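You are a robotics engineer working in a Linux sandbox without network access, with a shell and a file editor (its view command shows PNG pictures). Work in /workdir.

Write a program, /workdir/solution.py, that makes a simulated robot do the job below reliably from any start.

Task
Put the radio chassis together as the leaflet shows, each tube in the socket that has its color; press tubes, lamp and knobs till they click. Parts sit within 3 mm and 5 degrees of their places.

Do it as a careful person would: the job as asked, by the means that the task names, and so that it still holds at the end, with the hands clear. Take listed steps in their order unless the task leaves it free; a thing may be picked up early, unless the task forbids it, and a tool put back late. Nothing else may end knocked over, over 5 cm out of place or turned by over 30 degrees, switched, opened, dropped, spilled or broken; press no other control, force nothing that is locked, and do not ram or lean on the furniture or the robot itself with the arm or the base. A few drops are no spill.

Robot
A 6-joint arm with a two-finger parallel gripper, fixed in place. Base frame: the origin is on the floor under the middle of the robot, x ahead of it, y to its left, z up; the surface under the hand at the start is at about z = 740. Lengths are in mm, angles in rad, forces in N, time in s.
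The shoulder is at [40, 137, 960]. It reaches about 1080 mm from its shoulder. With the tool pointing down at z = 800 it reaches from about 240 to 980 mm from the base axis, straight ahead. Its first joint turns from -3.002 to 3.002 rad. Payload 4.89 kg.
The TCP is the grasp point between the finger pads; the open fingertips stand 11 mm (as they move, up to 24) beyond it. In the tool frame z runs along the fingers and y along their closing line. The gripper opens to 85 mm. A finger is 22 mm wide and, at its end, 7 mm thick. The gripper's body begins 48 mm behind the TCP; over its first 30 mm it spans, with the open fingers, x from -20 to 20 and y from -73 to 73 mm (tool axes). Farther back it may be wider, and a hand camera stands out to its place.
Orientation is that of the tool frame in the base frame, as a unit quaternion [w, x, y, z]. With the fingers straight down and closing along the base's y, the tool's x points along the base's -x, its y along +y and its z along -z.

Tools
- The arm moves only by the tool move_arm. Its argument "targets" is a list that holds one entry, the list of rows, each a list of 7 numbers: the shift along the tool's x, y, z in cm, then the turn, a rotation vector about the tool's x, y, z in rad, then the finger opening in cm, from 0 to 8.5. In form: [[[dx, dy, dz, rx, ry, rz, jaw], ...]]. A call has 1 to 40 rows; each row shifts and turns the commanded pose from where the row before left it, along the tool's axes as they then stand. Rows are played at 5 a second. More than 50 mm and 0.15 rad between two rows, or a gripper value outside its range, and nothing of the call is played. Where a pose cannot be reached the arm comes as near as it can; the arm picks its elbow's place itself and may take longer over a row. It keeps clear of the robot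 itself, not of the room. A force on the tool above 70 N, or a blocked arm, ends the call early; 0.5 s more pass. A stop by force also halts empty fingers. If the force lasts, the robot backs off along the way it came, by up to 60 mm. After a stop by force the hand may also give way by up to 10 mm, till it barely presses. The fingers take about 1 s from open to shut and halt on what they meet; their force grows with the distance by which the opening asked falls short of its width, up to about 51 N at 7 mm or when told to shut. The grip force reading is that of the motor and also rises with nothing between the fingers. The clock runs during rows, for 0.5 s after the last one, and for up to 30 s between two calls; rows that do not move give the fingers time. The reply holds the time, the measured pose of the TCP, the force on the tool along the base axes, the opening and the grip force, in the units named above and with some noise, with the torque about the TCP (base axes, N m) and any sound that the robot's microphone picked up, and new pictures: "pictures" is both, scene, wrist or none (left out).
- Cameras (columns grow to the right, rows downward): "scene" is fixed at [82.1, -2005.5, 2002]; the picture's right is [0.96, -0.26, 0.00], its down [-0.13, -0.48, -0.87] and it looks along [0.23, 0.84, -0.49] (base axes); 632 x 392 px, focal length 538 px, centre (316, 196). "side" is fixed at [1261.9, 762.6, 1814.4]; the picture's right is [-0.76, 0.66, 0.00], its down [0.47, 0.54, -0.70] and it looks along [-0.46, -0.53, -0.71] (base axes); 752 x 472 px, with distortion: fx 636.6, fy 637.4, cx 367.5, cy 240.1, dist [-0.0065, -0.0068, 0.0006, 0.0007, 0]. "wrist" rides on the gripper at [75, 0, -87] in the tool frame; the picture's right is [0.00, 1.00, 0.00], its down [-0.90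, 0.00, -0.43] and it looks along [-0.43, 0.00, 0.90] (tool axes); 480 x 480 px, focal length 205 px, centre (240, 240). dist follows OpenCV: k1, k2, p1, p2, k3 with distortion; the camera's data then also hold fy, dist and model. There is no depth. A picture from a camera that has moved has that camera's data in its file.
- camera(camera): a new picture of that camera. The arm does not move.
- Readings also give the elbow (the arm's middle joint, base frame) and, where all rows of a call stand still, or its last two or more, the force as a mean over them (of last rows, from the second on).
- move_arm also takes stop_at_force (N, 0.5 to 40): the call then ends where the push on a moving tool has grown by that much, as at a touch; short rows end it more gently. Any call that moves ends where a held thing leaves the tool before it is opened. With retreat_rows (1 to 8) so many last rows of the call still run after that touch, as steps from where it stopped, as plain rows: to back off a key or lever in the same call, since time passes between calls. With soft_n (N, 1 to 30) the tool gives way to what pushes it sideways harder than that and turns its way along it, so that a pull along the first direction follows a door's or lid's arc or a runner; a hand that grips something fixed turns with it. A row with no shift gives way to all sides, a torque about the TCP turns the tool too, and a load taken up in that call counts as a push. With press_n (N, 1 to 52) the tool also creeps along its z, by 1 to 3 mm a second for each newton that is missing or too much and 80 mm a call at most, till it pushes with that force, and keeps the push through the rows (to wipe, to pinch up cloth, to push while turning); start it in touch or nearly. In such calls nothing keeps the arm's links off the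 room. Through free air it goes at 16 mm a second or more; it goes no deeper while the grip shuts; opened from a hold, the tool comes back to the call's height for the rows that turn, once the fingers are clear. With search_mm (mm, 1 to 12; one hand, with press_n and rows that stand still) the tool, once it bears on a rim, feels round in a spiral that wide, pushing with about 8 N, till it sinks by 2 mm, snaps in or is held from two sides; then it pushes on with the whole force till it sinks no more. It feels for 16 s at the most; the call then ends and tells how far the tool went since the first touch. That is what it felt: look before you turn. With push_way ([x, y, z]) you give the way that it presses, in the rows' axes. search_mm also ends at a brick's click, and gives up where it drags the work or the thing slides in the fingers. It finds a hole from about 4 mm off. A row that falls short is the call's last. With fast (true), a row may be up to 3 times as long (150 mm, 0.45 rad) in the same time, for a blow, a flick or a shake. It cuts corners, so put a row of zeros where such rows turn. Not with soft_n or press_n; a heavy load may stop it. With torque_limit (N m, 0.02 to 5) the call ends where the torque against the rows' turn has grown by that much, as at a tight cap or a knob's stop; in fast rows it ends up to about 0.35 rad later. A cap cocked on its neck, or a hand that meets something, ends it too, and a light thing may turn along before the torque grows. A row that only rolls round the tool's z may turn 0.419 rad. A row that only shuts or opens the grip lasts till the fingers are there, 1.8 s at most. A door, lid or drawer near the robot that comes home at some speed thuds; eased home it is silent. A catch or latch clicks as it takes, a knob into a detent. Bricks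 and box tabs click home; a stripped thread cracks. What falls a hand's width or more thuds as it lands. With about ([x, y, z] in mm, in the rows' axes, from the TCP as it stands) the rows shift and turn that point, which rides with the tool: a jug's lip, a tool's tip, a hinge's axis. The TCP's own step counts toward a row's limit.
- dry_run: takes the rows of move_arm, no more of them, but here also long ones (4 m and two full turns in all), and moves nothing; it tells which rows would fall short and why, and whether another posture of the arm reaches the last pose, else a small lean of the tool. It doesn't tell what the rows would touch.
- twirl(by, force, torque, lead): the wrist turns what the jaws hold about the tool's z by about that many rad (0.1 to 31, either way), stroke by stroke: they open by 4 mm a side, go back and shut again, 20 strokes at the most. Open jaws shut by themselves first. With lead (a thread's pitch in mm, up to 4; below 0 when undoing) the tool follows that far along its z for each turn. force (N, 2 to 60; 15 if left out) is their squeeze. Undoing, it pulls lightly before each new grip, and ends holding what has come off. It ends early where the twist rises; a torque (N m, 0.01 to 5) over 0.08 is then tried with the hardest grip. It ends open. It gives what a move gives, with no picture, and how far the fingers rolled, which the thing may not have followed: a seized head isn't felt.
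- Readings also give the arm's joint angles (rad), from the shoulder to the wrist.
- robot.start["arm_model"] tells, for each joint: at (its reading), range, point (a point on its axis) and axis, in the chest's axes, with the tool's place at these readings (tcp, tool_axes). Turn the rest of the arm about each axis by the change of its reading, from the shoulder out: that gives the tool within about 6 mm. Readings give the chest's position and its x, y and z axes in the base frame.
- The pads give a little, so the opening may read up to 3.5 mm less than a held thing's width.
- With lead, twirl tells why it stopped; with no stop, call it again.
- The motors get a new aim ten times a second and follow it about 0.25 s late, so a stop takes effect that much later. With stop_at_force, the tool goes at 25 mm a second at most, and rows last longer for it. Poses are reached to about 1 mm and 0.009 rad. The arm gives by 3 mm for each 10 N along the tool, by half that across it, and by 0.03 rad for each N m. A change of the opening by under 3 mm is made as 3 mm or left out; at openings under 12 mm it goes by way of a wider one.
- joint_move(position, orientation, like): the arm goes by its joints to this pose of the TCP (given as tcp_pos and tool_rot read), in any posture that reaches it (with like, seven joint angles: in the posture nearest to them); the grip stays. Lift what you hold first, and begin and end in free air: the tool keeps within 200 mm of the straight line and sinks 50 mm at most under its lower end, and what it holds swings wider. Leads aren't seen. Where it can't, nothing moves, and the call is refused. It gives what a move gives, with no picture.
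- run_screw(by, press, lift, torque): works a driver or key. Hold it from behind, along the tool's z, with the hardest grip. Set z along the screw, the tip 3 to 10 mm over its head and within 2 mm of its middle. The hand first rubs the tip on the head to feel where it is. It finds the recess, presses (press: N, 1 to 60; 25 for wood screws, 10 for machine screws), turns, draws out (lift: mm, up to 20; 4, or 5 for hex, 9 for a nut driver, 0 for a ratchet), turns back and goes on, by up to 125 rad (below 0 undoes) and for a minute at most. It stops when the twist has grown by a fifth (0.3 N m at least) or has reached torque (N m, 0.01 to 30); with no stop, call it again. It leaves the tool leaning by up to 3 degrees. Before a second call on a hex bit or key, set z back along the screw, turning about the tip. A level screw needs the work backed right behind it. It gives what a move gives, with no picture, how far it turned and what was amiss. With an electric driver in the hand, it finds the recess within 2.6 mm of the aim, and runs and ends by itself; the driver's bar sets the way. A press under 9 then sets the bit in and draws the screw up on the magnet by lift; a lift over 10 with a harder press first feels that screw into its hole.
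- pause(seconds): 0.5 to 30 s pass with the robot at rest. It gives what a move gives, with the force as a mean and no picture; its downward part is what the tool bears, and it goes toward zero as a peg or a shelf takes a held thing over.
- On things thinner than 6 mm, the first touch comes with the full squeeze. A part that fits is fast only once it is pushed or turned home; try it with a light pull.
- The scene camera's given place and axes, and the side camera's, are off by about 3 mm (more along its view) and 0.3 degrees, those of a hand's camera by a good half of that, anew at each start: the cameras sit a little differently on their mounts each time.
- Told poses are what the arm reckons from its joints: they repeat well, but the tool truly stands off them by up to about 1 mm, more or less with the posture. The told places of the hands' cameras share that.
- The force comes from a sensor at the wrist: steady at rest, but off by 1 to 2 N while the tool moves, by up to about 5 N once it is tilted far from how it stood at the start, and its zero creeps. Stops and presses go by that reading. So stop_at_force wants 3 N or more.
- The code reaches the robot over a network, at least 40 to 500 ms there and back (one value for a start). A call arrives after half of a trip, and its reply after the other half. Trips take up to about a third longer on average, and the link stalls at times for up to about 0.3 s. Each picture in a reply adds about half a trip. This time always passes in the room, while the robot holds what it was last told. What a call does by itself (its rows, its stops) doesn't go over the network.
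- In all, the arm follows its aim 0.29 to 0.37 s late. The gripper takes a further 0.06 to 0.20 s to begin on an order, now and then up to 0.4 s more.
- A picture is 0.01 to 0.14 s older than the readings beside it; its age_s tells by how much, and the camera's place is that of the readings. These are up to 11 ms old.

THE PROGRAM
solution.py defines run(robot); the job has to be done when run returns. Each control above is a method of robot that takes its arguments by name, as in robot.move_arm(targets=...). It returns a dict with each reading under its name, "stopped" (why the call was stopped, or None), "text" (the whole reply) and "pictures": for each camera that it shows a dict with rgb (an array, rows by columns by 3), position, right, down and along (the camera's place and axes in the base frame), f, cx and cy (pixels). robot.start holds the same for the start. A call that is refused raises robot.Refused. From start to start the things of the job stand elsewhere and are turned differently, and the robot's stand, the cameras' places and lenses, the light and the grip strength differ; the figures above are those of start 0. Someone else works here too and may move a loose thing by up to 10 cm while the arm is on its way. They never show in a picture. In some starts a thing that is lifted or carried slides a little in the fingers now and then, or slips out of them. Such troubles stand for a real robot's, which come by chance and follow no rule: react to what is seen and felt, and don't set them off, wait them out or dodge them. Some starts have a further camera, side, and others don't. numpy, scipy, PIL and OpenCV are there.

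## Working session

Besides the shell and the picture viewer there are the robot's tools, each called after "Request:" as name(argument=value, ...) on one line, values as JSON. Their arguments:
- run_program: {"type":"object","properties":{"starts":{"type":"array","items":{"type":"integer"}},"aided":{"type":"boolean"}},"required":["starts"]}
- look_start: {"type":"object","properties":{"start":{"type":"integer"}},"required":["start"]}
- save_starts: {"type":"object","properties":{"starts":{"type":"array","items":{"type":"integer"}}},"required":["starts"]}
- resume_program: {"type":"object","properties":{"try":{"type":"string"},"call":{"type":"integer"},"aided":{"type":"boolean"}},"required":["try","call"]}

Start 0 reads:
t: 0.0
tcp_pos: [523.0, 202.0, 1069.2]
tool_rot: [0.0, 0.0, 1.0, 0.0]
contact_force: [-0.2, 0.0, 0.0]
moment: [0.01, -0.03, 0.0]
gripper_width: 85.1
gripper_force: 0.1
joint angles: [0.143, 0.005, 0.0, 1.756, 1.759, 1.571, 0.143]
elbow: [61.0, 7.0, 1385.1]
chest position: [0.2, 0.0, 960.0]
chest axes: [[1.0, 0.0, 0.0], [0.0, 1.0, 0.0], [0.0, 0.0, 1.0]]
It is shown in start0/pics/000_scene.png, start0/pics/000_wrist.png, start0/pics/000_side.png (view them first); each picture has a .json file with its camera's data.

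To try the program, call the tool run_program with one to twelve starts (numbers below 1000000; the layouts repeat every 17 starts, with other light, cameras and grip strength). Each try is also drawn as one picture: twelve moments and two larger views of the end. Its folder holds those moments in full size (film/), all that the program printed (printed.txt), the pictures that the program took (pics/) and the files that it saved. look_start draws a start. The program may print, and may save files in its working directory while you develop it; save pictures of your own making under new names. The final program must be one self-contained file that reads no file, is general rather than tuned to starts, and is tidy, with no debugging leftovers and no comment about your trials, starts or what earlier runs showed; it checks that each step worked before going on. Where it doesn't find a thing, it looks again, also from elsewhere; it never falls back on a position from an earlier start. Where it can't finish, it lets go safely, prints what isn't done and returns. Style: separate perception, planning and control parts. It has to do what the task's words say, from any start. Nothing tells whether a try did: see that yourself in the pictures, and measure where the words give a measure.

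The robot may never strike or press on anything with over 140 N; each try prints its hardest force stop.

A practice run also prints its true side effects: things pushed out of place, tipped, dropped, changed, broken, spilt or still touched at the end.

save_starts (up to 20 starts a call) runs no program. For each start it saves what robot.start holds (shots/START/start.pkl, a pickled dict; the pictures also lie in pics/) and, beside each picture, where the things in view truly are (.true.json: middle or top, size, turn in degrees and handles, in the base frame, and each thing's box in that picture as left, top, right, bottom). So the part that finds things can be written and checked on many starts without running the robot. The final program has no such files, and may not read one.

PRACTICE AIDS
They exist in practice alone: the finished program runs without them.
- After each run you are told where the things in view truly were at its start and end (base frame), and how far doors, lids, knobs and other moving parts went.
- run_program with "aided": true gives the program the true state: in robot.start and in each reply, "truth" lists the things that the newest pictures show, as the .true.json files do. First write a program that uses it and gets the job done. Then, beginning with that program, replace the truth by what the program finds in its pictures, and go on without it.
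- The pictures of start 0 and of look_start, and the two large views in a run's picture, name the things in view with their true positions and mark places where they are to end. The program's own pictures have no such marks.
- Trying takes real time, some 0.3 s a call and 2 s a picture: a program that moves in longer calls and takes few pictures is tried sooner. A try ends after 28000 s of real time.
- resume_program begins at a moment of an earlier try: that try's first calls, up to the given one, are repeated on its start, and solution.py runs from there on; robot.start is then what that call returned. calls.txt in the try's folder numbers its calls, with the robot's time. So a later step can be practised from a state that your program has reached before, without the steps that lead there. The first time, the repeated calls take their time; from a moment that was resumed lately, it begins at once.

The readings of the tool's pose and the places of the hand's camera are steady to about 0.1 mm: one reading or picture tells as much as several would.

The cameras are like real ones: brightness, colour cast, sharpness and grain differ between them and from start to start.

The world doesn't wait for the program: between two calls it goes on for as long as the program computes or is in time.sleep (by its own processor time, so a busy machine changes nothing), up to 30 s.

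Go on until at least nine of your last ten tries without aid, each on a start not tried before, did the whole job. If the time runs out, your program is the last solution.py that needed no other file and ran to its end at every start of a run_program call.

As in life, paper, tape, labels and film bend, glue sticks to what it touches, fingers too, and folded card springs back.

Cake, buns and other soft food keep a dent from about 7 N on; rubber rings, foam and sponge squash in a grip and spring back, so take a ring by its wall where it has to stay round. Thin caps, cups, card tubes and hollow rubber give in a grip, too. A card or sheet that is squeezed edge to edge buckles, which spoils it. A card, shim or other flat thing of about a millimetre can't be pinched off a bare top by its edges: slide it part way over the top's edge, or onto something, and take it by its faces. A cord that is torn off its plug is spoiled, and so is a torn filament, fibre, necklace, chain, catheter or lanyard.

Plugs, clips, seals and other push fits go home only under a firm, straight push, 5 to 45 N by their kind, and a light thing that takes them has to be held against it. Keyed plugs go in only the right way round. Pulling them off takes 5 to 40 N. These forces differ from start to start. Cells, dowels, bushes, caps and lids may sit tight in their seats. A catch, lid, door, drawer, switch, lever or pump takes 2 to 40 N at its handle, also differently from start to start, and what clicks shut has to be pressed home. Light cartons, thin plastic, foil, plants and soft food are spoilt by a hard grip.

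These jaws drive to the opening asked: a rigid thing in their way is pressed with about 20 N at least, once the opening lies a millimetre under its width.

```bash
cd /workdir; ls -laR . | head -50; for f in start0/pics/*.json; do echo $f; cat $f; echo; done; nproc; free -g; python3 -V; pip list 2>/dev/null
```

```text
.:
total 16
drwxr-xr-x  4 agent agent 4096 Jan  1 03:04 .
drwxr-xr-x 22 root  root  4096 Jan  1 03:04 ..
drwxr-xr-x  2 agent agent 4096 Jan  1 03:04 pics
drwxr-xr-x  3 agent agent 4096 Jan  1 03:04 start0

./pics:
total 8
drwxr-xr-x 2 agent agent 4096 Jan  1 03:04 .
drwxr-xr-x 4 agent agent 4096 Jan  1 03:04 ..

./start0:
total 12
drwxr-xr-x 3 agent agent 4096 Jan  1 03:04 .
drwxr-xr-x 4 agent agent 4096 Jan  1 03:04 ..
drwxr-xr-x 2 agent agent 4096 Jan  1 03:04 pics

./start0/pics:
total 1092
drwxr-xr-x 2 agent agent   4096 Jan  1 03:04 .
drwxr-xr-x 3 agent agent   4096 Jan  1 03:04 ..
-rw-r--r-- 1 agent agent    195 Jan  1  1970 000_scene.json
-rw-r--r-- 1 agent agent 347610 Jan  1  1970 000_scene.png
-rw-r--r-- 1 agent agent    276 Jan  1  1970 000_side.json
-rw-r--r-- 1 agent agent 465159 Jan  1  1970 000_side.png
-rw-r--r-- 1 agent agent    194 Jan  1  1970 000_wrist.json
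-rw-r--r-- 1 agent agent 282446 Jan  1  1970 000_wrist.png
start0/pics/000_scene.json
{"position": [82.1, -2005.5, 2002.0], "right": [0.965, -0.2622, 0.0], "down": [-0.1295, -0.4768, -0.8694], "along": [0.2279, 0.839, -0.4941], "f": 538.5, "cx": 316.0, "cy": 196.0, "age_s": 0.095}
start0/pics/000_side.json
{"position": [1261.9, 762.6, 1814.4], "right": [-0.7556, 0.6551, 0.0], "down": [0.4655, 0.5369, -0.7036], "along": [-0.4609, -0.5316, -0.7106], "f": 636.6, "cx": 367.5, "cy": 240.1, "fy": 637.4, "dist": [-0.0065, -0.0068, 0.0006, 0.0007, 0], "model": "radial", "age_s": 0.078}
start0/pics/000_wrist.json
{"position": [448.3, 201.4, 1156.4], "right": [0.0004, 1.0, 0.0001], "down": [0.9025, -0.0005, 0.4307], "along": [0.4307, -0.0001, -0.9025], "f": 205.1, "cx": 240.0, "cy": 240.0, "age_s": 0.086}
2
               total        used        free      shared  buff/cache   available
Mem:               3           0           3           0           0           3
Swap:              0           0           0
Python 3.13.15
```

View /workdir/start0/pics/000_scene.png

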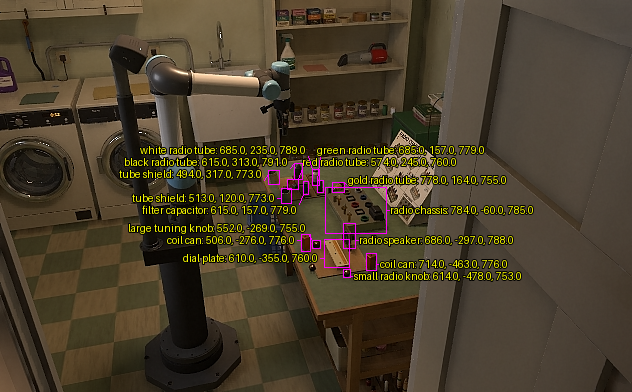

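View /workdir/start0/pics/000_wrist.png

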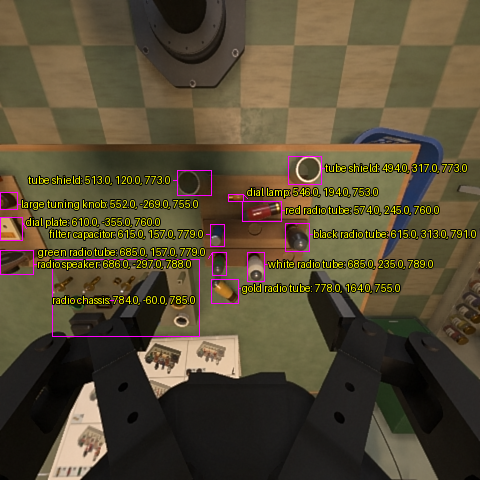

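View /workdir/start0/pics/000_side.png

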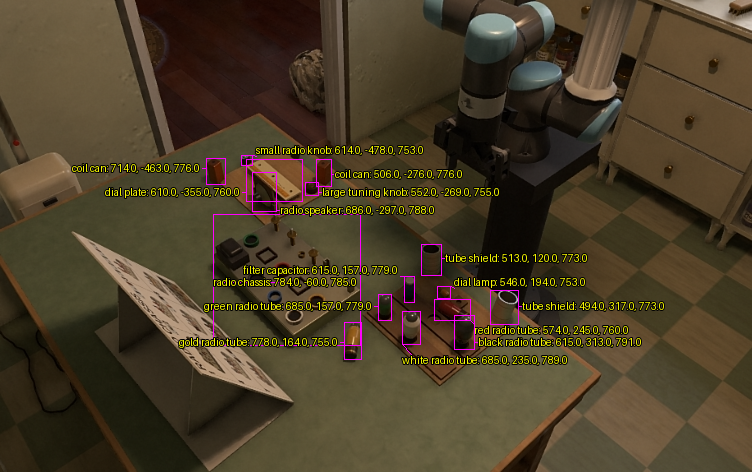

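Request:
save_starts(starts=[0,1,2,3,4,5,6,7,8,9,10,11,12,13,14,15,16])

```text
shots/0: start.pkl, pics/000_scene.true.json, pics/000_wrist.true.json, pics/000_side.true.json
shots/1: start.pkl, pics/000_scene.true.json, pics/000_wrist.true.json, pics/000_side.true.json
shots/2: start.pkl, pics/000_scene.true.json, pics/000_wrist.true.json, pics/000_side.true.json
shots/3: start.pkl, pics/000_scene.true.json, pics/000_wrist.true.json, pics/000_side.true.json
shots/4: start.pkl, pics/000_scene.true.json, pics/000_wrist.true.json, pics/000_side.true.json
shots/5: start.pkl, pics/000_scene.true.json, pics/000_wrist.true.json, pics/000_side.true.json
shots/6: start.pkl, pics/000_scene.true.json, pics/000_wrist.true.json, pics/000_side.true.json
shots/7: start.pkl, pics/000_scene.true.json, pics/000_wrist.true.json, pics/000_side.true.json
shots/8: start.pkl, pics/000_scene.true.json, pics/000_wrist.true.json, pics/000_side.true.json
shots/9: start.pkl, pics/000_scene.true.json, pics/000_wrist.true.json, pics/000_side.true.json
shots/10: start.pkl, pics/000_scene.true.json, pics/000_wrist.true.json, pics/000_side.true.json
shots/11: start.pkl, pics/000_scene.true.json, pics/000_wrist.true.json, pics/000_side.true.json
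shots/12: start.pkl, pics/000_scene.true.json, pics/000_wrist.true.json, pics/000_side.true.json
shots/13: start.pkl, pics/000_scene.true.json, pics/000_wrist.true.json, pics/000_side.true.json
shots/14: start.pkl, pics/000_scene.true.json, pics/000_wrist.true.json, pics/000_side.true.json
shots/15: start.pkl, pics/000_scene.true.json, pics/000_wrist.true.json, pics/000_side.true.json
shots/16: start.pkl, pics/000_scene.true.json, pics/000_wrist.true.json, pics/000_side.true.json
```

```bash
cd /workdir; ls -R shots/0; cat shots/0/pics/000_side.true.json; echo; python3 -c "
import pickle
d=pickle.load(open('shots/0/start.pkl','rb'))
for k,v in d.items():
    if k=='pictures':
        for c,p in v.items(): print(c,{a:(b if a!='rgb' else b.shape) for a,b in p.items()})
    else: print(k,v)
"
```

```text
shots/0:
pics
start.pkl

shots/0/pics:
000_scene.json
000_scene.png
000_scene.true.json
000_side.json
000_side.png
000_side.true.json
000_wrist.json
000_wrist.png
000_wrist.true.json
{"time_s": 0.0, "things": [{"name": "radio chassis", "centre": [784.0, -60.0, 785.0], "size": [300.0, 180.0, 91.0], "yaw": -89.0, "tilt": 0, "foot_top_z": [740.0, 831.0], "box": [213, 214, 360, 345]}, {"name": "tube shield", "centre": [494.0, 317.0, 773.0], "size": [41.0, 39.0, 58.0], "yaw": -180.0, "tilt": 14, "foot_top_z": [740.0, 806.0], "box": [490, 290, 518, 324]}, {"name": "coil can", "centre": [506.0, -276.0, 776.0], "size": [28.0, 28.0, 60.0], "yaw": 109.0, "tilt": 0, "foot_top_z": [746.0, 806.0], "box": [316, 159, 331, 186]}, {"name": "tube shield", "centre": [513.0, 120.0, 773.0], "size": [41.0, 39.0, 58.0], "yaw": -142.0, "tilt": 14, "foot_top_z": [739.0, 807.0], "box": [421, 244, 441, 275]}, {"name": "coil can", "centre": [714.0, -463.0, 776.0], "size": [28.0, 28.0, 60.0], "yaw":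 -73.0, "tilt": 0, "foot_top_z": [746.0, 806.0], "box": [206, 158, 225, 184]}, {"name": "filter capacitor", "centre": [615.0, 157.0, 779.0], "size": [21.0, 21.0, 66.0], "yaw": -90.0, "tilt": 0, "foot_top_z": [746.0, 812.0], "box": [404, 276, 414, 302]}, {"name": "radio speaker", "centre": [686.0, -297.0, 788.0], "size": [82.0, 31.0, 84.0], "yaw": -90.0, "tilt": 2, "foot_top_z": [745.0, 830.0], "box": [252, 172, 276, 211]}, {"name": "dial plate", "centre": [610.0, -355.0, 760.0], "size": [176.0, 50.0, 5.0], "yaw": -90.0, "tilt": 0, "foot_top_z": [758.0, 763.0], "box": [246, 159, 302, 201]}, {"name": "gold radio tube", "centre": [778.0, 164.0, 755.0], "size": [29.0, 29.0, 78.0], "yaw": 134.0, "tilt": 88, "foot_top_z": [732.0, 777.0], "box": [344, 322, 361, 359]}, {"name": "red radio tube", "centre": [574.0, 245.0, 760.0], "size": [29.0, 29.0, 78.0], "yaw": 25.0, "tilt": 88, "foot_top_z": [742.0, 779.0], "box": [434, 299, 470, 320]}, {"name": "green radio tube", "centre": [685.0, 157.0, 779.0], "size": [27.0, 27.0, 66.0], "yaw": -90.0, "tilt": 0, "foot_top_z": [746.0, 812.0], "box": [378, 294, 391, 320]}, {"name": "white radio tube", "centre": [685.0, 235.0, 789.0], "size": [35.0, 35.0, 86.0], "yaw": -90.0, "tilt": 0, "foot_top_z": [746.0, 832.0], "box": [402, 311, 420, 344]}, {"name": "black radio tube", "centre": [615.0, 313.0, 791.0], "size": [38.0, 38.0, 90.0], "yaw": -90.0, "tilt": 0, "foot_top_z": [746.0, 836.0], "box": [454, 315, 474, 349]}, {"name": "dial lamp", "centre": [546.0, 194.0, 753.0], "size": [14.0, 14.0, 30.0], "yaw": 0.0, "tilt": 90, "foot_top_z": [744.0, 761.0], "box": [437, 286, 450, 298]}, {"name": "small radio knob", "centre": [614.0, -478.0, 753.0], "size": [25.0, 25.0, 18.0], "yaw": -114.0, "tilt": 20, "foot_top_z": [739.0, 767.0], "box": [241, 155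, 252, 165]}, {"name": "large tuning knob", "centre": [552.0, -269.0, 755.0], "size": [32.0, 32.0, 18.0], "yaw": -179.0, "tilt": 0, "foot_top_z": [746.0, 764.0], "box": [305, 182, 318, 195]}]}
stopped None
text t: 0.0
tcp_pos: [523.0, 202.0, 1069.2]
tool_rot: [0.0, 0.0, 1.0, 0.0]
contact_force: [-0.2, 0.0, 0.0]
moment: [0.01, -0.03, 0.0]
gripper_width: 85.1
gripper_force: 0.1
joint angles: [0.143, 0.005, 0.0, 1.756, 1.759, 1.571, 0.143]
elbow: [61.0, 7.0, 1385.1]
chest position: [0.2, 0.0, 960.0]
chest axes: [[1.0, 0.0, 0.0], [0.0, 1.0, 0.0], [0.0, 0.0, 1.0]]
t 0.0
tcp_pos [523.0, 202.0, 1069.2]
tool_rot [0.0, 0.0, 1.0, 0.0]
contact_force [-0.2, 0.0, 0.0]
moment [0.01, -0.03, 0.0]
gripper_width 85.1
gripper_force 0.1
joint angles [0.143, 0.005, 0.0, 1.756, 1.759, 1.571, 0.143]
elbow [61.0, 7.0, 1385.1]
chest position [0.2, 0.0, 960.0]
chest axes [[1.0, 0.0, 0.0], [0.0, 1.0, 0.0], [0.0, 0.0, 1.0]]
scene {'position': array([   82.1, -2005.5,  2002. ]), 'right': array([ 0.965 , -0.2622,  0.    ]), 'down': array([-0.1295, -0.4768, -0.8694]), 'along': array([ 0.2279,  0.839 , -0.4941]), 'f': 538.5, 'cx': 316.0, 'cy': 196.0, 'age_s': 0.095, 'rgb': (392, 632, 3)}
wrist {'position': array([ 448.3,  201.4, 1156.4]), 'right': array([4.e-04, 1.e+00, 1.e-04]), 'down': array([ 9.025e-01, -5.000e-04,  4.307e-01]), 'along': array([ 4.307e-01, -1.000e-04, -9.025e-01]), 'f': 205.1, 'cx': 240.0, 'cy': 240.0, 'age_s': 0.086, 'rgb': (480, 480, 3)}
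side {'position': array([1261.9,  762.6, 1814.4]), 'right': array([-0.7556,  0.6551,  0.    ]), 'down': array([ 0.4655,  0.5369, -0.7036]), 'along': array([-0.4609, -0.5316, -0.7106]), 'f': 636.6, 'cx': 367.5, 'cy': 240.1, 'fy': 637.4, 'dist': array([-0.0065, -0.0068,  0.0006,  0.0007,  0.    ]), 'model': 'radial', 'age_s': 0.078, 'rgb': (472, 752, 3)}
arm_model {'at': [0.14277, 0.00506, 0.0, 1.75528, 1.75999, 1.5708, 0.14329], 'range': [[-2.96706, 2.96706], [-1.65806, 1.95477], [0.0, 0.0], [0.03491, 2.86234], [-1.15192, 4.76475], [-2.96706, 2.96706], [-3.05433, 3.05433]], 'point': [[60.0, 0.0, 0.0], [40.4, 136.6, 0.0], [40.4, 136.6, 0.0], [61.1, 7.2, 425.0], [442.2, 62.0, 351.2], [424.1, 187.7, 351.2], [523.1, 202.0, 251.2]], 'axis': [[0.0, 0.0, 1.0], [-0.1423, 0.9898, 0.0], [0.0, 0.0, 0.0], [-0.1423, 0.9898, 0.0], [0.1423, -0.9898, 0.0], [-0.9898, -0.1423, 0.0002], [-0.0002, 0.0, -1.0]], 'slides': [False, False, False, False, False, False, False], 'tcp': [523.0, 202.0, 109.1], 'tool_axes': [[-1.0, 0.0005, 0.0002], [0.0005, 1.0, 0.0], [-0.0002, 0.0, -1.0]]}
```

```bash
cd /workdir; cat > summ.py <<'E'
import json,glob,pickle
for s in range(17):
    d={}
    th=[]
    for c in ['side','scene','wrist']:
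        try: t=json.load(open(f'shots/{s}/pics/000_{c}.true.json'))['things']
        except: continue
        for x in t:
            k=(x['name'],tuple(x['centre']))
            if k not in d: d[k]=x
    st=pickle.load(open(f'shots/{s}/start.pkl','rb'))
    print('==',s,st['tcp_pos'],st['tool_rot'],list(st['pictures']),st['chest position'], st['pictures']['wrist']['f'], st['pictures']['wrist'].get('dist'))
    for k in sorted(d):
        x=d[k]; print('  ',x['name'].ljust(20),[int(a) for a in x['centre']],[int(a) for a in x['size']],int(x['yaw']),x['tilt'],[int(a) for a in x['foot_top_z']])
E
python3 summ.py
```

```text
== 0 [523.0, 202.0, 1069.2] [0.0, 0.0, 1.0, 0.0] ['scene', 'wrist', 'side'] [0.2, 0.0, 960.0] 205.1 None
   black radio tube     [615, 313, 791] [38, 38, 90] -90 0 [746, 836]
   coil can             [506, -276, 776] [28, 28, 60] 109 0 [746, 806]
   coil can             [714, -463, 776] [28, 28, 60] -73 0 [746, 806]
   dial lamp            [546, 194, 753] [14, 14, 30] 0 90 [744, 761]
   dial plate           [610, -355, 760] [176, 50, 5] -90 0 [758, 763]
   filter capacitor     [615, 157, 779] [21, 21, 66] -90 0 [746, 812]
   gold radio tube      [778, 164, 755] [29, 29, 78] 134 88 [732, 777]
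   green radio tube     [685, 157, 779] [27, 27, 66] -90 0 [746, 812]
   large tuning knob    [552, -269, 755] [32, 32, 18] -179 0 [746, 764]
   radio chassis        [784, -60, 785] [300, 180, 91] -89 0 [740, 831]
   radio speaker        [686, -297, 788] [82, 31, 84] -90 2 [745, 830]
   red radio tube       [574, 245, 760] [29, 29, 78] 25 88 [742, 779]
   small radio knob     [614, -478, 753] [25, 25, 18] -114 20 [739, 767]
   tube shield          [494, 317, 773] [41, 39, 58] -180 14 [740, 806]
   tube shield          [513, 120, 773] [41, 39, 58] -142 14 [739, 807]
   white radio tube     [685, 235, 789] [35, 35, 86] -90 0 [746, 832]
== 1 [506.1, 240.6, 1001.0] [0.001, -0.001, 1.0, -0.001] ['scene', 'wrist', 'side'] [0.0, -0.2, 960.0] 205.1 None
   black radio tube     [615, 213, 791] [38, 38, 90] -90 0 [746, 836]
   coil can             [639, -607, 754] [28, 28, 60] 26 90 [740, 768]
   coil can             [706, -525, 776] [28, 28, 60] 63 0 [746, 806]
   dial lamp            [501, 12, 747] [14, 14, 30] 180 90 [740, 754]
   dial plate           [610, -455, 760] [176, 50, 5] -90 0 [758, 763]
   filter capacitor     [572, 122, 779] [21, 21, 66] 107 0 [746, 812]
   gold radio tube      [763, 209, 755] [29, 29, 78] -12 88 [732, 777]
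   green radio tube     [685, 57, 779] [27, 27, 66] -90 0 [746, 812]
   large tuning knob    [538, -358, 755] [32, 32, 18] -76 0 [746, 764]
   radio chassis        [788, -166, 785] [300, 180, 91] -95 0 [740, 831]
   radio speaker        [686, -397, 788] [82, 31, 84] -90 2 [745, 830]
   red radio tube       [685, 213, 785] [29, 29, 78] -90 0 [746, 824]
   small radio knob     [495, -542, 752] [25, 25, 18] 155 17 [739, 766]
   tube shield          [507, 100, 775] [41, 39, 58] 147 0 [746, 804]
   tube shield          [509, 223, 775] [41, 39, 58] 50 0 [746, 804]
   white radio tube     [791, 103, 758] [35, 35, 86] 139 84 [728, 787]
== 2 [539.5, 149.9, 1006.1] [0.0, -0.001, 1.0, 0.002] ['scene', 'wrist', 'side'] [0.1, 0.0, 960.0] 205.1 None
   black radio tube     [615, 213, 791] [38, 38, 90] -90 0 [746, 836]
   coil can             [682, -545, 776] [28, 28, 60] -90 0 [746, 806]
   coil can             [682, -483, 776] [28, 28, 60] -90 0 [746, 806]
   dial lamp            [528, 29, 753] [14, 14, 30] -179 90 [744, 761]
   dial plate           [610, -455, 760] [176, 50, 5] -90 0 [758, 763]
   filter capacitor     [615, 57, 779] [21, 21, 66] -90 0 [746, 812]
   gold radio tube      [615, 135, 785] [29, 29, 78] -90 0 [746, 824]
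   green radio tube     [685, 57, 779] [27, 27, 66] -90 0 [746, 812]
   large tuning knob    [500, -388, 754] [32, 32, 18] 73 19 [739, 769]
   radio chassis        [780, -160, 785] [300, 180, 91] -95 0 [740, 831]
   radio speaker        [686, -397, 788] [82, 31, 84] -90 2 [745, 830]
   red radio tube       [734, 71, 754] [29, 29, 78] -7 88 [736, 772]
   small radio knob     [537, -511, 755] [25, 25, 18] 105 0 [746, 764]
   tube shield          [508, 183, 775] [41, 39, 58] -9 0 [746, 804]
   tube shield          [513, 257, 772] [41, 39, 58] 11 11 [739, 806]
   white radio tube     [746, 153, 757] [35, 35, 86] -17 90 [737, 778]
== 3 [546.7, -68.9, 1012.0] [0.0, 0.0, 1.0, 0.0] ['scene', 'wrist', 'side'] [0.1, -0.2, 959.8] 205.1 None
   black radio tube     [615, 213, 791] [38, 38, 90] -90 0 [746, 836]
   coil can             [524, -520, 776] [28, 28, 60] -143 0 [746, 806]
   coil can             [568, -302, 754] [28, 28, 60] -13 90 [740, 768]
   dial lamp            [678, 270, 747] [14, 14, 30] 91 90 [738, 755]
   dial plate           [610, -455, 760] [176, 50, 5] -90 0 [758, 763]
   filter capacitor     [580, 28, 779] [21, 21, 66] -62 0 [746, 812]
   gold radio tube      [615, 135, 785] [29, 29, 78] -90 0 [746, 824]
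   green radio tube     [745, 183, 753] [27, 27, 66] 15 89 [735, 772]
   large tuning knob    [498, -439, 753] [32, 32, 18] -103 17 [739, 768]
   radio chassis        [804, -167, 785] [300, 180, 91] -90 0 [740, 831]
   radio speaker        [625, -266, 757] [82, 31, 84] 0 127 [719, 795]
   red radio tube       [685, 213, 785] [29, 29, 78] -90 0 [746, 824]
   small radio knob     [680, -574, 754] [25, 25, 18] 31 30 [737, 770]
   tube shield          [489, 160, 772] [41, 39, 58] 31 11 [739, 806]
   tube shield          [517, 84, 775] [41, 39, 58] -100 0 [746, 804]
   white radio tube     [813, 77, 758] [35, 35, 86] 177 84 [734, 781]
== 4 [460.1, -273.2, 1001.5] [-0.001, 0.001, 1.0, 0.0] ['scene', 'wrist', 'side'] [-0.1, 0.1, 960.1] 205.1 None
   black radio tube     [665, 263, 791] [38, 38, 90] -90 0 [746, 836]
   coil can             [574, -432, 776] [28, 28, 60] -28 0 [746, 806]
   coil can             [735, -451, 776] [28, 28, 60] -14 0 [746, 806]
   dial lamp            [559, 189, 753] [14, 14, 30] -52 90 [746, 760]
   dial plate           [660, -405, 760] [176, 50, 5] -90 0 [758, 763]
   filter capacitor     [665, 107, 779] [21, 21, 66] -90 0 [746, 812]
   gold radio tube      [665, 185, 785] [29, 29, 78] -90 0 [746, 824]
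   green radio tube     [827, 174, 753] [27, 27, 66] 143 89 [734, 773]
   large tuning knob    [596, -284, 754] [32, 32, 18] 107 19 [739, 769]
   radio chassis        [857, -102, 785] [300, 180, 91] -94 0 [740, 831]
   radio speaker        [736, -347, 788] [82, 31, 84] -90 2 [745, 830]
   red radio tube       [735, 263, 785] [29, 29, 78] -90 0 [746, 824]
   small radio knob     [637, -530, 752] [25, 25, 18] -2 18 [740, 765]
   tube shield          [588, 77, 775] [41, 39, 58] 81 0 [746, 804]
   tube shield          [597, 293, 775] [41, 39, 58] 44 0 [746, 804]
   white radio tube     [847, 111, 758] [35, 35, 86] 150 90 [733, 782]
== 5 [553.2, 89.8, 1049.8] [0.0, 0.0, 1.0, 0.0] ['scene', 'wrist', 'side'] [-0.0, -0.2, 960.1] 205.1 None
   black radio tube     [892, 326, 762] [38, 38, 90] 19 98 [737, 787]
   coil can             [752, -520, 754] [28, 28, 60] 32 90 [740, 768]
   coil can             [832, -445, 776] [28, 28, 60] -90 0 [746, 806]
   dial lamp            [821, 367, 747] [14, 14, 30] 93 90 [738, 755]
   dial plate           [760, -355, 760] [176, 50, 5] -90 0 [758, 763]
   filter capacitor     [897, 259, 773] [21, 21, 66] 145 0 [740, 806]
   gold radio tube      [765, 235, 785] [29, 29, 78] -90 0 [746, 824]
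   green radio tube     [895, 200, 753] [27, 27, 66] -177 89 [737, 770]
   large tuning knob    [661, -294, 755] [32, 32, 18] -145 0 [746, 764]
   radio chassis        [947, -60, 785] [300, 180, 91] -94 0 [740, 831]
   radio speaker        [836, -297, 788] [82, 31, 84] -90 2 [745, 830]
   red radio tube       [834, 313, 785] [29, 29, 78] -90 0 [746, 824]
   small radio knob     [701, -356, 755] [25, 25, 18] 92 0 [746, 764]
   tube shield          [680, 133, 775] [41, 39, 58] -160 0 [746, 804]
   tube shield          [700, 270, 775] [41, 39, 58] 12 0 [746, 804]
   white radio tube     [835, 235, 789] [35, 35, 86] -90 0 [746, 832]
== 6 [410.1, -320.3, 1067.7] [0.0, 0.0, 1.0, 0.0] ['scene', 'wrist', 'side'] [-0.0, -0.2, 960.0] 205.1 None
   black radio tube     [715, 313, 791] [38, 38, 90] -90 0 [746, 836]
   coil can             [782, -383, 776] [28, 28, 60] -90 0 [746, 806]
   coil can             [793, -457, 776] [28, 28, 60] 26 0 [746, 806]
   dial lamp            [589, 272, 747] [14, 14, 30] 169 90 [738, 755]
   dial plate           [710, -355, 760] [176, 50, 5] -90 0 [758, 763]
   filter capacitor     [665, 231, 779] [21, 21, 66] 179 0 [746, 812]
   gold radio tube      [887, 330, 755] [29, 29, 78] -171 88 [733, 776]
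   green radio tube     [845, 255, 755] [27, 27, 66] 50 97 [732, 777]
   large tuning knob    [631, -379, 755] [32, 32, 18] 176 0 [746, 764]
   radio chassis        [896, -63, 785] [300, 180, 91] -90 0 [740, 831]
   radio speaker        [786, -297, 788] [82, 31, 84] -90 2 [745, 830]
   red radio tube       [785, 313, 785] [29, 29, 78] -90 0 [746, 824]
   small radio knob     [647, -231, 752] [25, 25, 18] -33 20 [738, 767]
   tube shield          [608, 204, 775] [41, 39, 58] 18 0 [746, 804]
   tube shield          [610, 361, 772] [41, 39, 58] 109 10 [740, 805]
   white radio tube     [785, 235, 789] [35, 35, 86] -90 0 [746, 832]
== 7 [489.5, 307.2, 1027.9] [-0.001, -0.001, 1.0, 0.001] ['scene', 'wrist', 'side'] [-0.1, -0.0, 960.0] 205.1 None
   black radio tube     [715, 263, 791] [38, 38, 90] -90 0 [746, 836]
   coil can             [782, -433, 776] [28, 28, 60] -90 0 [746, 806]
   coil can             [801, -481, 776] [28, 28, 60] -96 0 [746, 806]
   dial lamp            [665, 73, 753] [14, 14, 30] 102 90 [744, 761]
   dial plate           [710, -405, 760] [176, 50, 5] -90 0 [758, 763]
   filter capacitor     [838, 142, 773] [21, 21, 66] 128 0 [740, 806]
   gold radio tube      [674, 203, 760] [29, 29, 78] 4 88 [742, 779]
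   green radio tube     [785, 107, 779] [27, 27, 66] -90 0 [746, 812]
   large tuning knob    [594, -342, 753] [32, 32, 18] -24 14 [739, 766]
   radio chassis        [899, -115, 785] [300, 180, 91] -91 0 [740, 831]
   radio speaker        [786, -347, 788] [82, 31, 84] -90 2 [745, 830]
   red radio tube       [785, 263, 785] [29, 29, 78] -90 0 [746, 824]
   small radio knob     [598, -402, 753] [25, 25, 18] -173 21 [739, 766]
   tube shield          [613, 136, 775] [41, 39, 58] 140 0 [746, 804]
   tube shield          [647, 266, 775] [41, 39, 58] -81 0 [746, 804]
   white radio tube     [872, 199, 758] [35, 35, 86] -54 90 [734, 781]
== 8 [547.1, 230.6, 1042.0] [0.0, -0.001, 1.0, 0.0] ['scene', 'wrist', 'side'] [0.0, -0.1, 960.2] 205.1 None
   black radio tube     [869, 434, 759] [38, 38, 90] -148 90 [736, 782]
   coil can             [534, -462, 754] [28, 28, 60] -179 90 [740, 768]
   coil can             [743, -344, 776] [28, 28, 60] -72 0 [746, 806]
   dial lamp            [549, 276, 749] [14, 14, 30] -120 103 [737, 761]
   dial plate           [660, -305, 760] [176, 50, 5] -90 0 [758, 763]
   filter capacitor     [665, 207, 779] [21, 21, 66] -90 0 [746, 812]
   gold radio tube      [665, 285, 785] [29, 29, 78] -90 0 [746, 824]
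   green radio tube     [602, 235, 759] [27, 27, 66] -92 89 [742, 777]
   large tuning knob    [668, -178, 752] [32, 32, 18] 18 13 [739, 766]
   radio chassis        [847, -3, 785] [300, 180, 91] -92 0 [740, 831]
   radio speaker        [736, -247, 788] [82, 31, 84] -90 2 [745, 830]
   red radio tube       [797, 240, 755] [29, 29, 78] 7 88 [735, 774]
   small radio knob     [575, -362, 755] [25, 25, 18] -107 0 [746, 764]
   tube shield          [558, 169, 772] [41, 39, 58] -109 12 [739, 806]
   tube shield          [590, 378, 775] [41, 39, 58] -44 0 [746, 804]
   white radio tube     [863, 322, 758] [35, 35, 86] 179 90 [735, 780]
== 9 [517.4, -341.9, 1077.2] [0.0, -0.001, 1.0, 0.0] ['scene', 'wrist', 'side'] [-0.1, -0.0, 960.0] 205.1 None
   black radio tube     [765, 313, 791] [38, 38, 90] -90 0 [746, 836]
   coil can             [832, -445, 776] [28, 28, 60] -90 0 [746, 806]
   coil can             [832, -383, 776] [28, 28, 60] -90 0 [746, 806]
   dial lamp            [669, 212, 753] [14, 14, 30] 46 90 [744, 761]
   dial plate           [760, -355, 760] [176, 50, 5] -90 0 [758, 763]
   filter capacitor     [801, 179, 779] [21, 21, 66] -147 0 [746, 812]
   gold radio tube      [898, 315, 755] [29, 29, 78] 18 88 [737, 772]
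   green radio tube     [924, 202, 753] [27, 27, 66] 126 89 [734, 773]
   large tuning knob    [646, -346, 753] [32, 32, 18] -103 15 [739, 766]
   radio chassis        [939, -58, 785] [300, 180, 91] -87 0 [740, 831]
   radio speaker        [836, -297, 788] [82, 31, 84] -90 2 [745, 830]
   red radio tube       [941, 132, 755] [29, 29, 78] 144 88 [737, 772]
   small radio knob     [656, -465, 755] [25, 25, 18] -7 0 [746, 764]
   tube shield          [688, 347, 775] [41, 39, 58] 157 0 [746, 804]
   tube shield          [690, 160, 775] [41, 39, 58] -90 0 [746, 804]
   white radio tube     [835, 235, 789] [35, 35, 86] -90 0 [746, 832]
== 10 [430.3, -165.7, 1029.5] [0.0, -0.001, 1.0, 0.0] ['scene', 'wrist', 'side'] [0.0, 0.2, 959.9] 205.1 None
   black radio tube     [665, 313, 791] [38, 38, 90] -90 0 [746, 836]
   coil can             [564, -372, 776] [28, 28, 60] 164 0 [746, 806]
   coil can             [719, -385, 776] [28, 28, 60] -89 0 [746, 806]
   dial lamp            [598, 209, 753] [14, 14, 30] 53 90 [745, 761]
   dial plate           [647, -358, 760] [176, 50, 5] -89 0 [758, 763]
   filter capacitor     [616, 240, 779] [21, 21, 66] 4 0 [746, 812]
   gold radio tube      [787, 166, 754] [29, 29, 78] -28 88 [736, 773]
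   green radio tube     [735, 157, 779] [27, 27, 66] -90 0 [746, 812]
   large tuning knob    [585, -249, 755] [32, 32, 18] 64 0 [746, 764]
   radio chassis        [822, -68, 785] [300, 180, 91] -87 0 [740, 831]
   radio speaker        [722, -299, 788] [82, 31, 84] -89 2 [745, 830]
   red radio tube       [735, 313, 785] [29, 29, 78] -90 0 [746, 824]
   small radio knob     [576, -432, 755] [25, 25, 18] -89 0 [746, 764]
   tube shield          [586, 107, 773] [41, 39, 58] -47 13 [738, 807]
   tube shield          [586, 333, 775] [41, 39, 58] -91 0 [746, 804]
   white radio tube     [787, 292, 758] [35, 35, 86] 172 90 [734, 782]
== 11 [512.3, 305.7, 1007.6] [0.0, 0.0, 1.0, 0.0] ['scene', 'wrist', 'side'] [-0.1, 0.0, 960.2] 205.1 None
   black radio tube     [615, 163, 791] [38, 38, 90] -90 0 [746, 836]
   coil can             [628, -677, 754] [28, 28, 60] -139 90 [740, 768]
   coil can             [682, -595, 776] [28, 28, 60] -90 0 [746, 806]
   dial lamp            [509, 102, 753] [14, 14, 30] -32 90 [746, 760]
   dial plate           [610, -505, 760] [176, 50, 5] -90 0 [758, 763]
   filter capacitor     [580, -21, 779] [21, 21, 66] -133 0 [746, 812]
   gold radio tube      [615, 85, 785] [29, 29, 78] -90 0 [746, 824]
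   green radio tube     [746, 167, 753] [27, 27, 66] -136 89 [739, 767]
   large tuning knob    [521, -435, 755] [32, 32, 18] -99 0 [746, 764]
   radio chassis        [799, -212, 785] [300, 180, 91] -86 0 [740, 831]
   radio speaker        [574, -317, 757] [82, 31, 84] 4 127 [719, 795]
   red radio tube       [749, 57, 754] [29, 29, 78] 67 88 [738, 771]
   small radio knob     [500, -608, 754] [25, 25, 18] -43 26 [738, 769]
   tube shield          [510, 21, 775] [41, 39, 58] 75 0 [746, 804]
   tube shield          [517, 167, 775] [41, 39, 58] 89 0 [746, 804]
   white radio tube     [685, 85, 789] [35, 35, 86] -90 0 [746, 832]
== 12 [562.2, 137.9, 1099.2] [0.0, 0.0, 1.0, 0.0] ['scene', 'wrist', 'side'] [0.1, -0.0, 960.0] 205.1 None
   black radio tube     [665, 263, 791] [38, 38, 90] -90 0 [746, 836]
   coil can             [732, -495, 776] [28, 28, 60] -90 0 [746, 806]
   coil can             [753, -451, 776] [28, 28, 60] -6 0 [746, 806]
   dial lamp            [612, 73, 753] [14, 14, 30] -61 90 [744, 761]
   dial plate           [660, -405, 760] [176, 50, 5] -90 0 [758, 763]
   filter capacitor     [702, 117, 779] [21, 21, 66] -168 0 [746, 812]
   gold radio tube      [665, 185, 785] [29, 29, 78] -90 0 [746, 824]
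   green radio tube     [842, 62, 753] [27, 27, 66] 137 89 [734, 772]
   large tuning knob    [547, -303, 753] [32, 32, 18] -63 16 [738, 768]
   radio chassis        [819, -116, 785] [300, 180, 91] -93 0 [740, 831]
   radio speaker        [736, -347, 788] [82, 31, 84] -90 2 [745, 830]
   red radio tube       [735, 263, 785] [29, 29, 78] -90 0 [746, 824]
   small radio knob     [566, -519, 755] [25, 25, 18] -156 0 [746, 764]
   tube shield          [544, 119, 773] [41, 39, 58] -103 14 [739, 807]
   tube shield          [544, 303, 772] [41, 39, 58] -2 9 [739, 805]
   white radio tube     [866, 204, 758] [35, 35, 86] -160 84 [728, 787]
== 13 [442.4, 407.6, 1066.1] [0.0, 0.0, 1.0, 0.0] ['scene', 'wrist', 'side'] [0.1, -0.0, 960.0] 205.1 None
   black radio tube     [715, 363, 791] [38, 38, 90] -90 0 [746, 836]
   coil can             [749, -427, 776] [28, 28, 60] -177 0 [746, 806]
   coil can             [853, -383, 754] [28, 28, 60] -3 90 [740, 768]
   dial lamp            [590, 179, 747] [14, 14, 30] 167 90 [737, 757]
   dial plate           [708, -314, 760] [176, 50, 5] -89 0 [758, 763]
   filter capacitor     [657, 334, 779] [21, 21, 66] 169 0 [746, 812]
   gold radio tube      [786, 284, 785] [29, 29, 78] 130 0 [746, 824]
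   green radio tube     [848, 255, 754] [27, 27, 66] 59 97 [735, 774]
   large tuning knob    [614, -265, 755] [32, 32, 18] 107 0 [746, 764]
   radio chassis        [887, -13, 785] [300, 180, 91] -93 0 [740, 831]
   radio speaker        [782, -254, 788] [82, 31, 84] -89 2 [745, 830]
   red radio tube       [785, 363, 785] [29, 29, 78] -90 0 [746, 824]
   small radio knob     [657, -426, 755] [25, 25, 18] -152 0 [746, 764]
   tube shield          [606, 401, 772] [41, 39, 58] -159 11 [739, 806]
   tube shield          [649, 242, 775] [41, 39, 58] -80 0 [746, 804]
   white radio tube     [855, 338, 758] [35, 35, 86] -4 90 [736, 779]
== 14 [473.5, 351.4, 1029.2] [-0.001, 0.0, 1.0, 0.0] ['scene', 'wrist', 'side'] [-0.1, 0.1, 959.7] 205.1 None
   black radio tube     [615, 263, 791] [38, 38, 90] -90 0 [746, 836]
   coil can             [643, -564, 754] [28, 28, 60] -38 90 [740, 768]
   coil can             [682, -433, 776] [28, 28, 60] -90 0 [746, 806]
   dial lamp            [540, 185, 761] [14, 14, 30] -90 0 [746, 776]
   dial plate           [610, -405, 760] [176, 50, 5] -90 0 [758, 763]
   filter capacitor     [580, 181, 779] [21, 21, 66] -131 0 [746, 812]
   gold radio tube      [738, 273, 754] [29, 29, 78] 5 88 [736, 773]
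   green radio tube     [746, 156, 753] [27, 27, 66] -32 89 [737, 770]
   large tuning knob    [516, -294, 755] [32, 32, 18] 141 0 [746, 764]
   radio chassis        [795, -113, 785] [300, 180, 91] -84 0 [740, 831]
   radio speaker        [686, -347, 788] [82, 31, 84] -90 2 [745, 830]
   red radio tube       [748, 203, 754] [29, 29, 78] -47 88 [733, 776]
   small radio knob     [540, -493, 755] [25, 25, 18] 58 0 [746, 764]
   tube shield          [536, 122, 775] [41, 39, 58] 125 0 [746, 804]
   tube shield          [540, 260, 775] [41, 39, 58] -90 0 [746, 804]
   white radio tube     [685, 185, 789] [35, 35, 86] -90 0 [746, 832]
== 15 [626.8, 121.4, 1016.2] [0.0, 0.0, 1.0, 0.0] ['scene', 'wrist', 'side'] [-0.0, -0.2, 959.9] 205.1 None
   black radio tube     [570, 110, 766] [38, 38, 90] -166 92 [745, 787]
   coil can             [711, -495, 776] [28, 28, 60] -171 0 [746, 806]
   coil can             [752, -552, 754] [28, 28, 60] -170 90 [740, 768]
   dial lamp            [530, 182, 753] [14, 14, 30] -68 90 [744, 761]
   dial plate           [610, -455, 760] [176, 50, 5] -90 0 [758, 763]
   filter capacitor     [556, 33, 779] [21, 21, 66] -95 0 [746, 812]
   gold radio tube      [743, 77, 755] [29, 29, 78] -81 88 [738, 771]
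   green radio tube     [685, 57, 779] [27, 27, 66] -90 0 [746, 812]
   large tuning knob    [509, -459, 755] [32, 32, 18] -70 0 [746, 764]
   radio chassis        [769, -161, 785] [300, 180, 91] -95 0 [740, 831]
   radio speaker        [686, -397, 788] [82, 31, 84] -90 2 [745, 830]
   red radio tube       [734, 222, 754] [29, 29, 78] 149 88 [736, 773]
   small radio knob     [534, -542, 755] [25, 25, 18] 145 0 [746, 764]
   tube shield          [495, 238, 772] [41, 39, 58] -105 12 [740, 805]
   tube shield          [509, 87, 775] [41, 39, 58] 103 0 [746, 804]
   white radio tube     [685, 135, 789] [35, 35, 86] -90 0 [746, 832]
== 16 [544.9, -274.2, 1043.8] [0.0, 0.0, 1.0, 0.0] ['scene', 'wrist', 'side'] [0.0, -0.0, 960.0] 205.1 None
   black radio tube     [795, 269, 791] [38, 38, 90] 76 0 [746, 836]
   coil can             [832, -433, 776] [28, 28, 60] -90 0 [746, 806]
   coil can             [857, -510, 776] [28, 28, 60] -25 0 [746, 806]
   dial lamp            [697, 63, 747] [14, 14, 30] 141 90 [740, 754]
   dial plate           [760, -405, 760] [176, 50, 5] -90 0 [758, 763]
   filter capacitor     [758, 113, 779] [21, 21, 66] -91 0 [746, 812]
   gold radio tube      [713, 219, 760] [29, 29, 78] 11 88 [742, 779]
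   green radio tube     [828, 112, 779] [27, 27, 66] -91 0 [746, 812]
   large tuning knob    [695, -405, 755] [32, 32, 18] 89 0 [746, 764]
   radio chassis        [951, -123, 785] [300, 180, 91] -90 0 [740, 831]
   radio speaker        [836, -347, 788] [82, 31, 84] -90 2 [745, 830]
   red radio tube       [933, 93, 755] [29, 29, 78] 126 88 [733, 776]
   small radio knob     [648, -457, 753] [25, 25, 18] 57 22 [738, 768]
   tube shield          [654, 276, 775] [41, 39, 58] 85 0 [746, 804]
   tube shield          [669, 144, 775] [41, 39, 58] -91 0 [746, 804]
   white radio tube     [829, 190, 789] [35, 35, 86] -91 0 [746, 832]
```

```bash
cd /workdir; python3 -c "
from PIL import Image
ims=[Image.open(f'shots/{s}/pics/000_side.png') for s in range(17)]
print([i.size for i in ims])
for k in range(3):
    W=Image.new('RGB',(752*2,472*3))
    for j,im in enumerate(ims[k*6:k*6+6]): W.paste(im,((j%2)*752,(j//2)*472))
    W.save(f'm{k}.png')
"
```

```text
[(752, 472), (752, 472), (752, 472), (752, 472), (752, 472), (752, 472), (752, 472), (752, 472), (752, 472), (752, 472), (752, 472), (752, 472), (752, 472), (752, 472), (752, 472), (752, 472), (752, 472)]
```

View /workdir/m0.png

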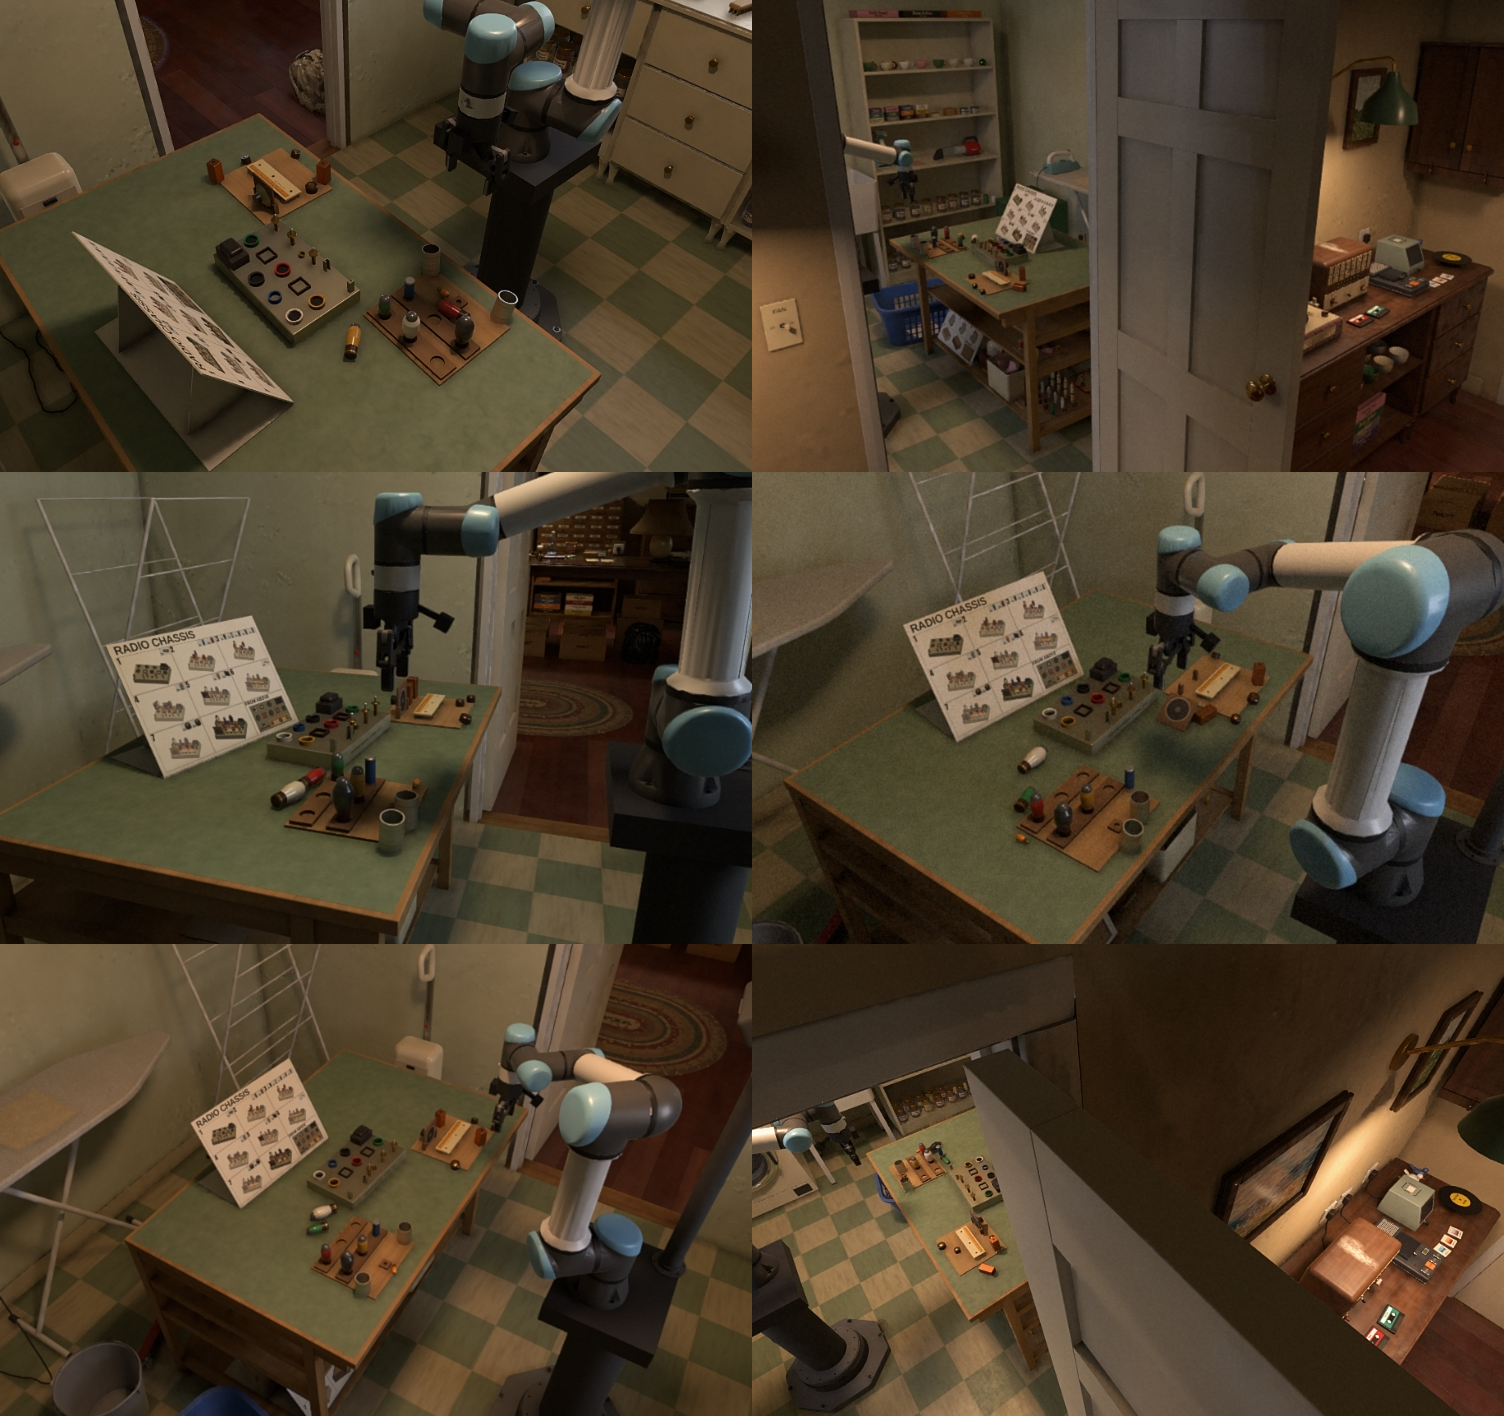

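```bash
cd /workdir; mkdir -p dev; cat > dev/base.py <<'E'
import numpy as np, pickle, time
from scipy.spatial.transform import Rotation as Rot
DOWN = np.diag([-1.0, 1.0, -1.0])
def rz(a): return Rot.from_rotvec([0,0,a]).as_matrix()
def ry(a): return Rot.from_rotvec([0,a,0]).as_matrix()
def rx(a): return Rot.from_rotvec([a,0,0]).as_matrix()
def qmat(q): return Rot.from_quat([q[1],q[2],q[3],q[0]]).as_matrix()
def mquat(R):
    q=Rot.from_matrix(R).as_quat(); return [float(q[3]),float(q[0]),float(q[1]),float(q[2])]
class Arm:
    def __init__(s,robot):
        s.r=robot; s.last=robot.start; s.p=np.array(s.last['tcp_pos'],float); s.R=qmat(s.last['tool_rot']); s.jaw=85.
        s.shots=[]
    def sync(s):
        s.p=np.array(s.last['tcp_pos'],float); s.R=qmat(s.last['tool_rot'])
    def rows(s,p,R,jaw,step=45.,turn=0.14):
        p=np.array(p,float)
        rv=Rot.from_matrix(s.R.T@R).as_rotvec()
        n=max(1,int(np.ceil(max(np.linalg.norm(p-s.p)/step,np.linalg.norm(rv)/turn))))
        out=[];Rc=s.R.copy()
        for i in range(n):
            d=Rc.T@(p-s.p)/n/10
            out.append([*map(float,d),*map(float,rv/n),jaw/10])
            Rc=Rc@Rot.from_rotvec(rv/n).as_matrix()
        return out
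    def go(s,p=None,R=None,jaw=None,step=45.,turn=0.14,hold=0,pic=None,**kw):
        p=s.p if p is None else np.array(p,float); R=s.R if R is None else R; jaw=s.jaw if jaw is None else jaw
        rows=s.rows(p,R,jaw,step,turn)+[[0,0,0,0,0,0,jaw/10]]*hold
        while rows:
            a=dict(kw)
            if pic and len(rows)<=40: a['pictures']=pic
            s.last=s.r.move_arm(targets=[rows[:40]],**a); rows=rows[40:]
            if s.last['stopped']: break
        s.p,s.R,s.jaw=p,R,jaw
        if s.last['stopped']:
            print('STOP',s.last['stopped']); s.sync()
        if pic: s.shots.append(dict(s.last))
        return s.last
    def look(s,target,dist,yaw=0.,elev=np.pi/2,pic='wrist',jaw=None):
        """camera looks at target from dist, view direction has heading yaw, and depression elev"""
        R=rz(yaw)@ry(-(np.pi/2-elev-0.4452))@DOWN
        al=R@np.array([-0.4307,0,0.9025])
        c=np.array(target)-dist*al
        p=c-R@np.array([75,0,-87.])
        return s.go(p,R,jaw,hold=2,pic=pic)
E
cat dev/base.py > solution.py; cat >> solution.py <<'E'
def run(robot):
    a=Arm(robot)
    print(robot.start.keys())
    print(robot.start.get('truth'))
    r=a.look([784,-60,780],330); print(r['text'])
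    r=a.look([784,-60,780],220); print(r['text'])
    r=a.look([784,-140,780],170)
    r=a.look([784,20,780],170)
    r=a.look([620,220,760],330)
    r=a.look([620,220,760],230)
    r=a.look([620,220,760],330)
    r=a.look([620,-360,760],330)
    r=a.look([620,-360,760],230)
    r=a.look([620,-360,760],330)
    r=a.go([780,-60,1000],DOWN)
    r=a.look([1080,-60,860],330,elev=np.radians(35)); print(r['text'])
    pickle.dump(a.shots,open('shots.pkl','wb'))
E
```

```text
(no output)
```

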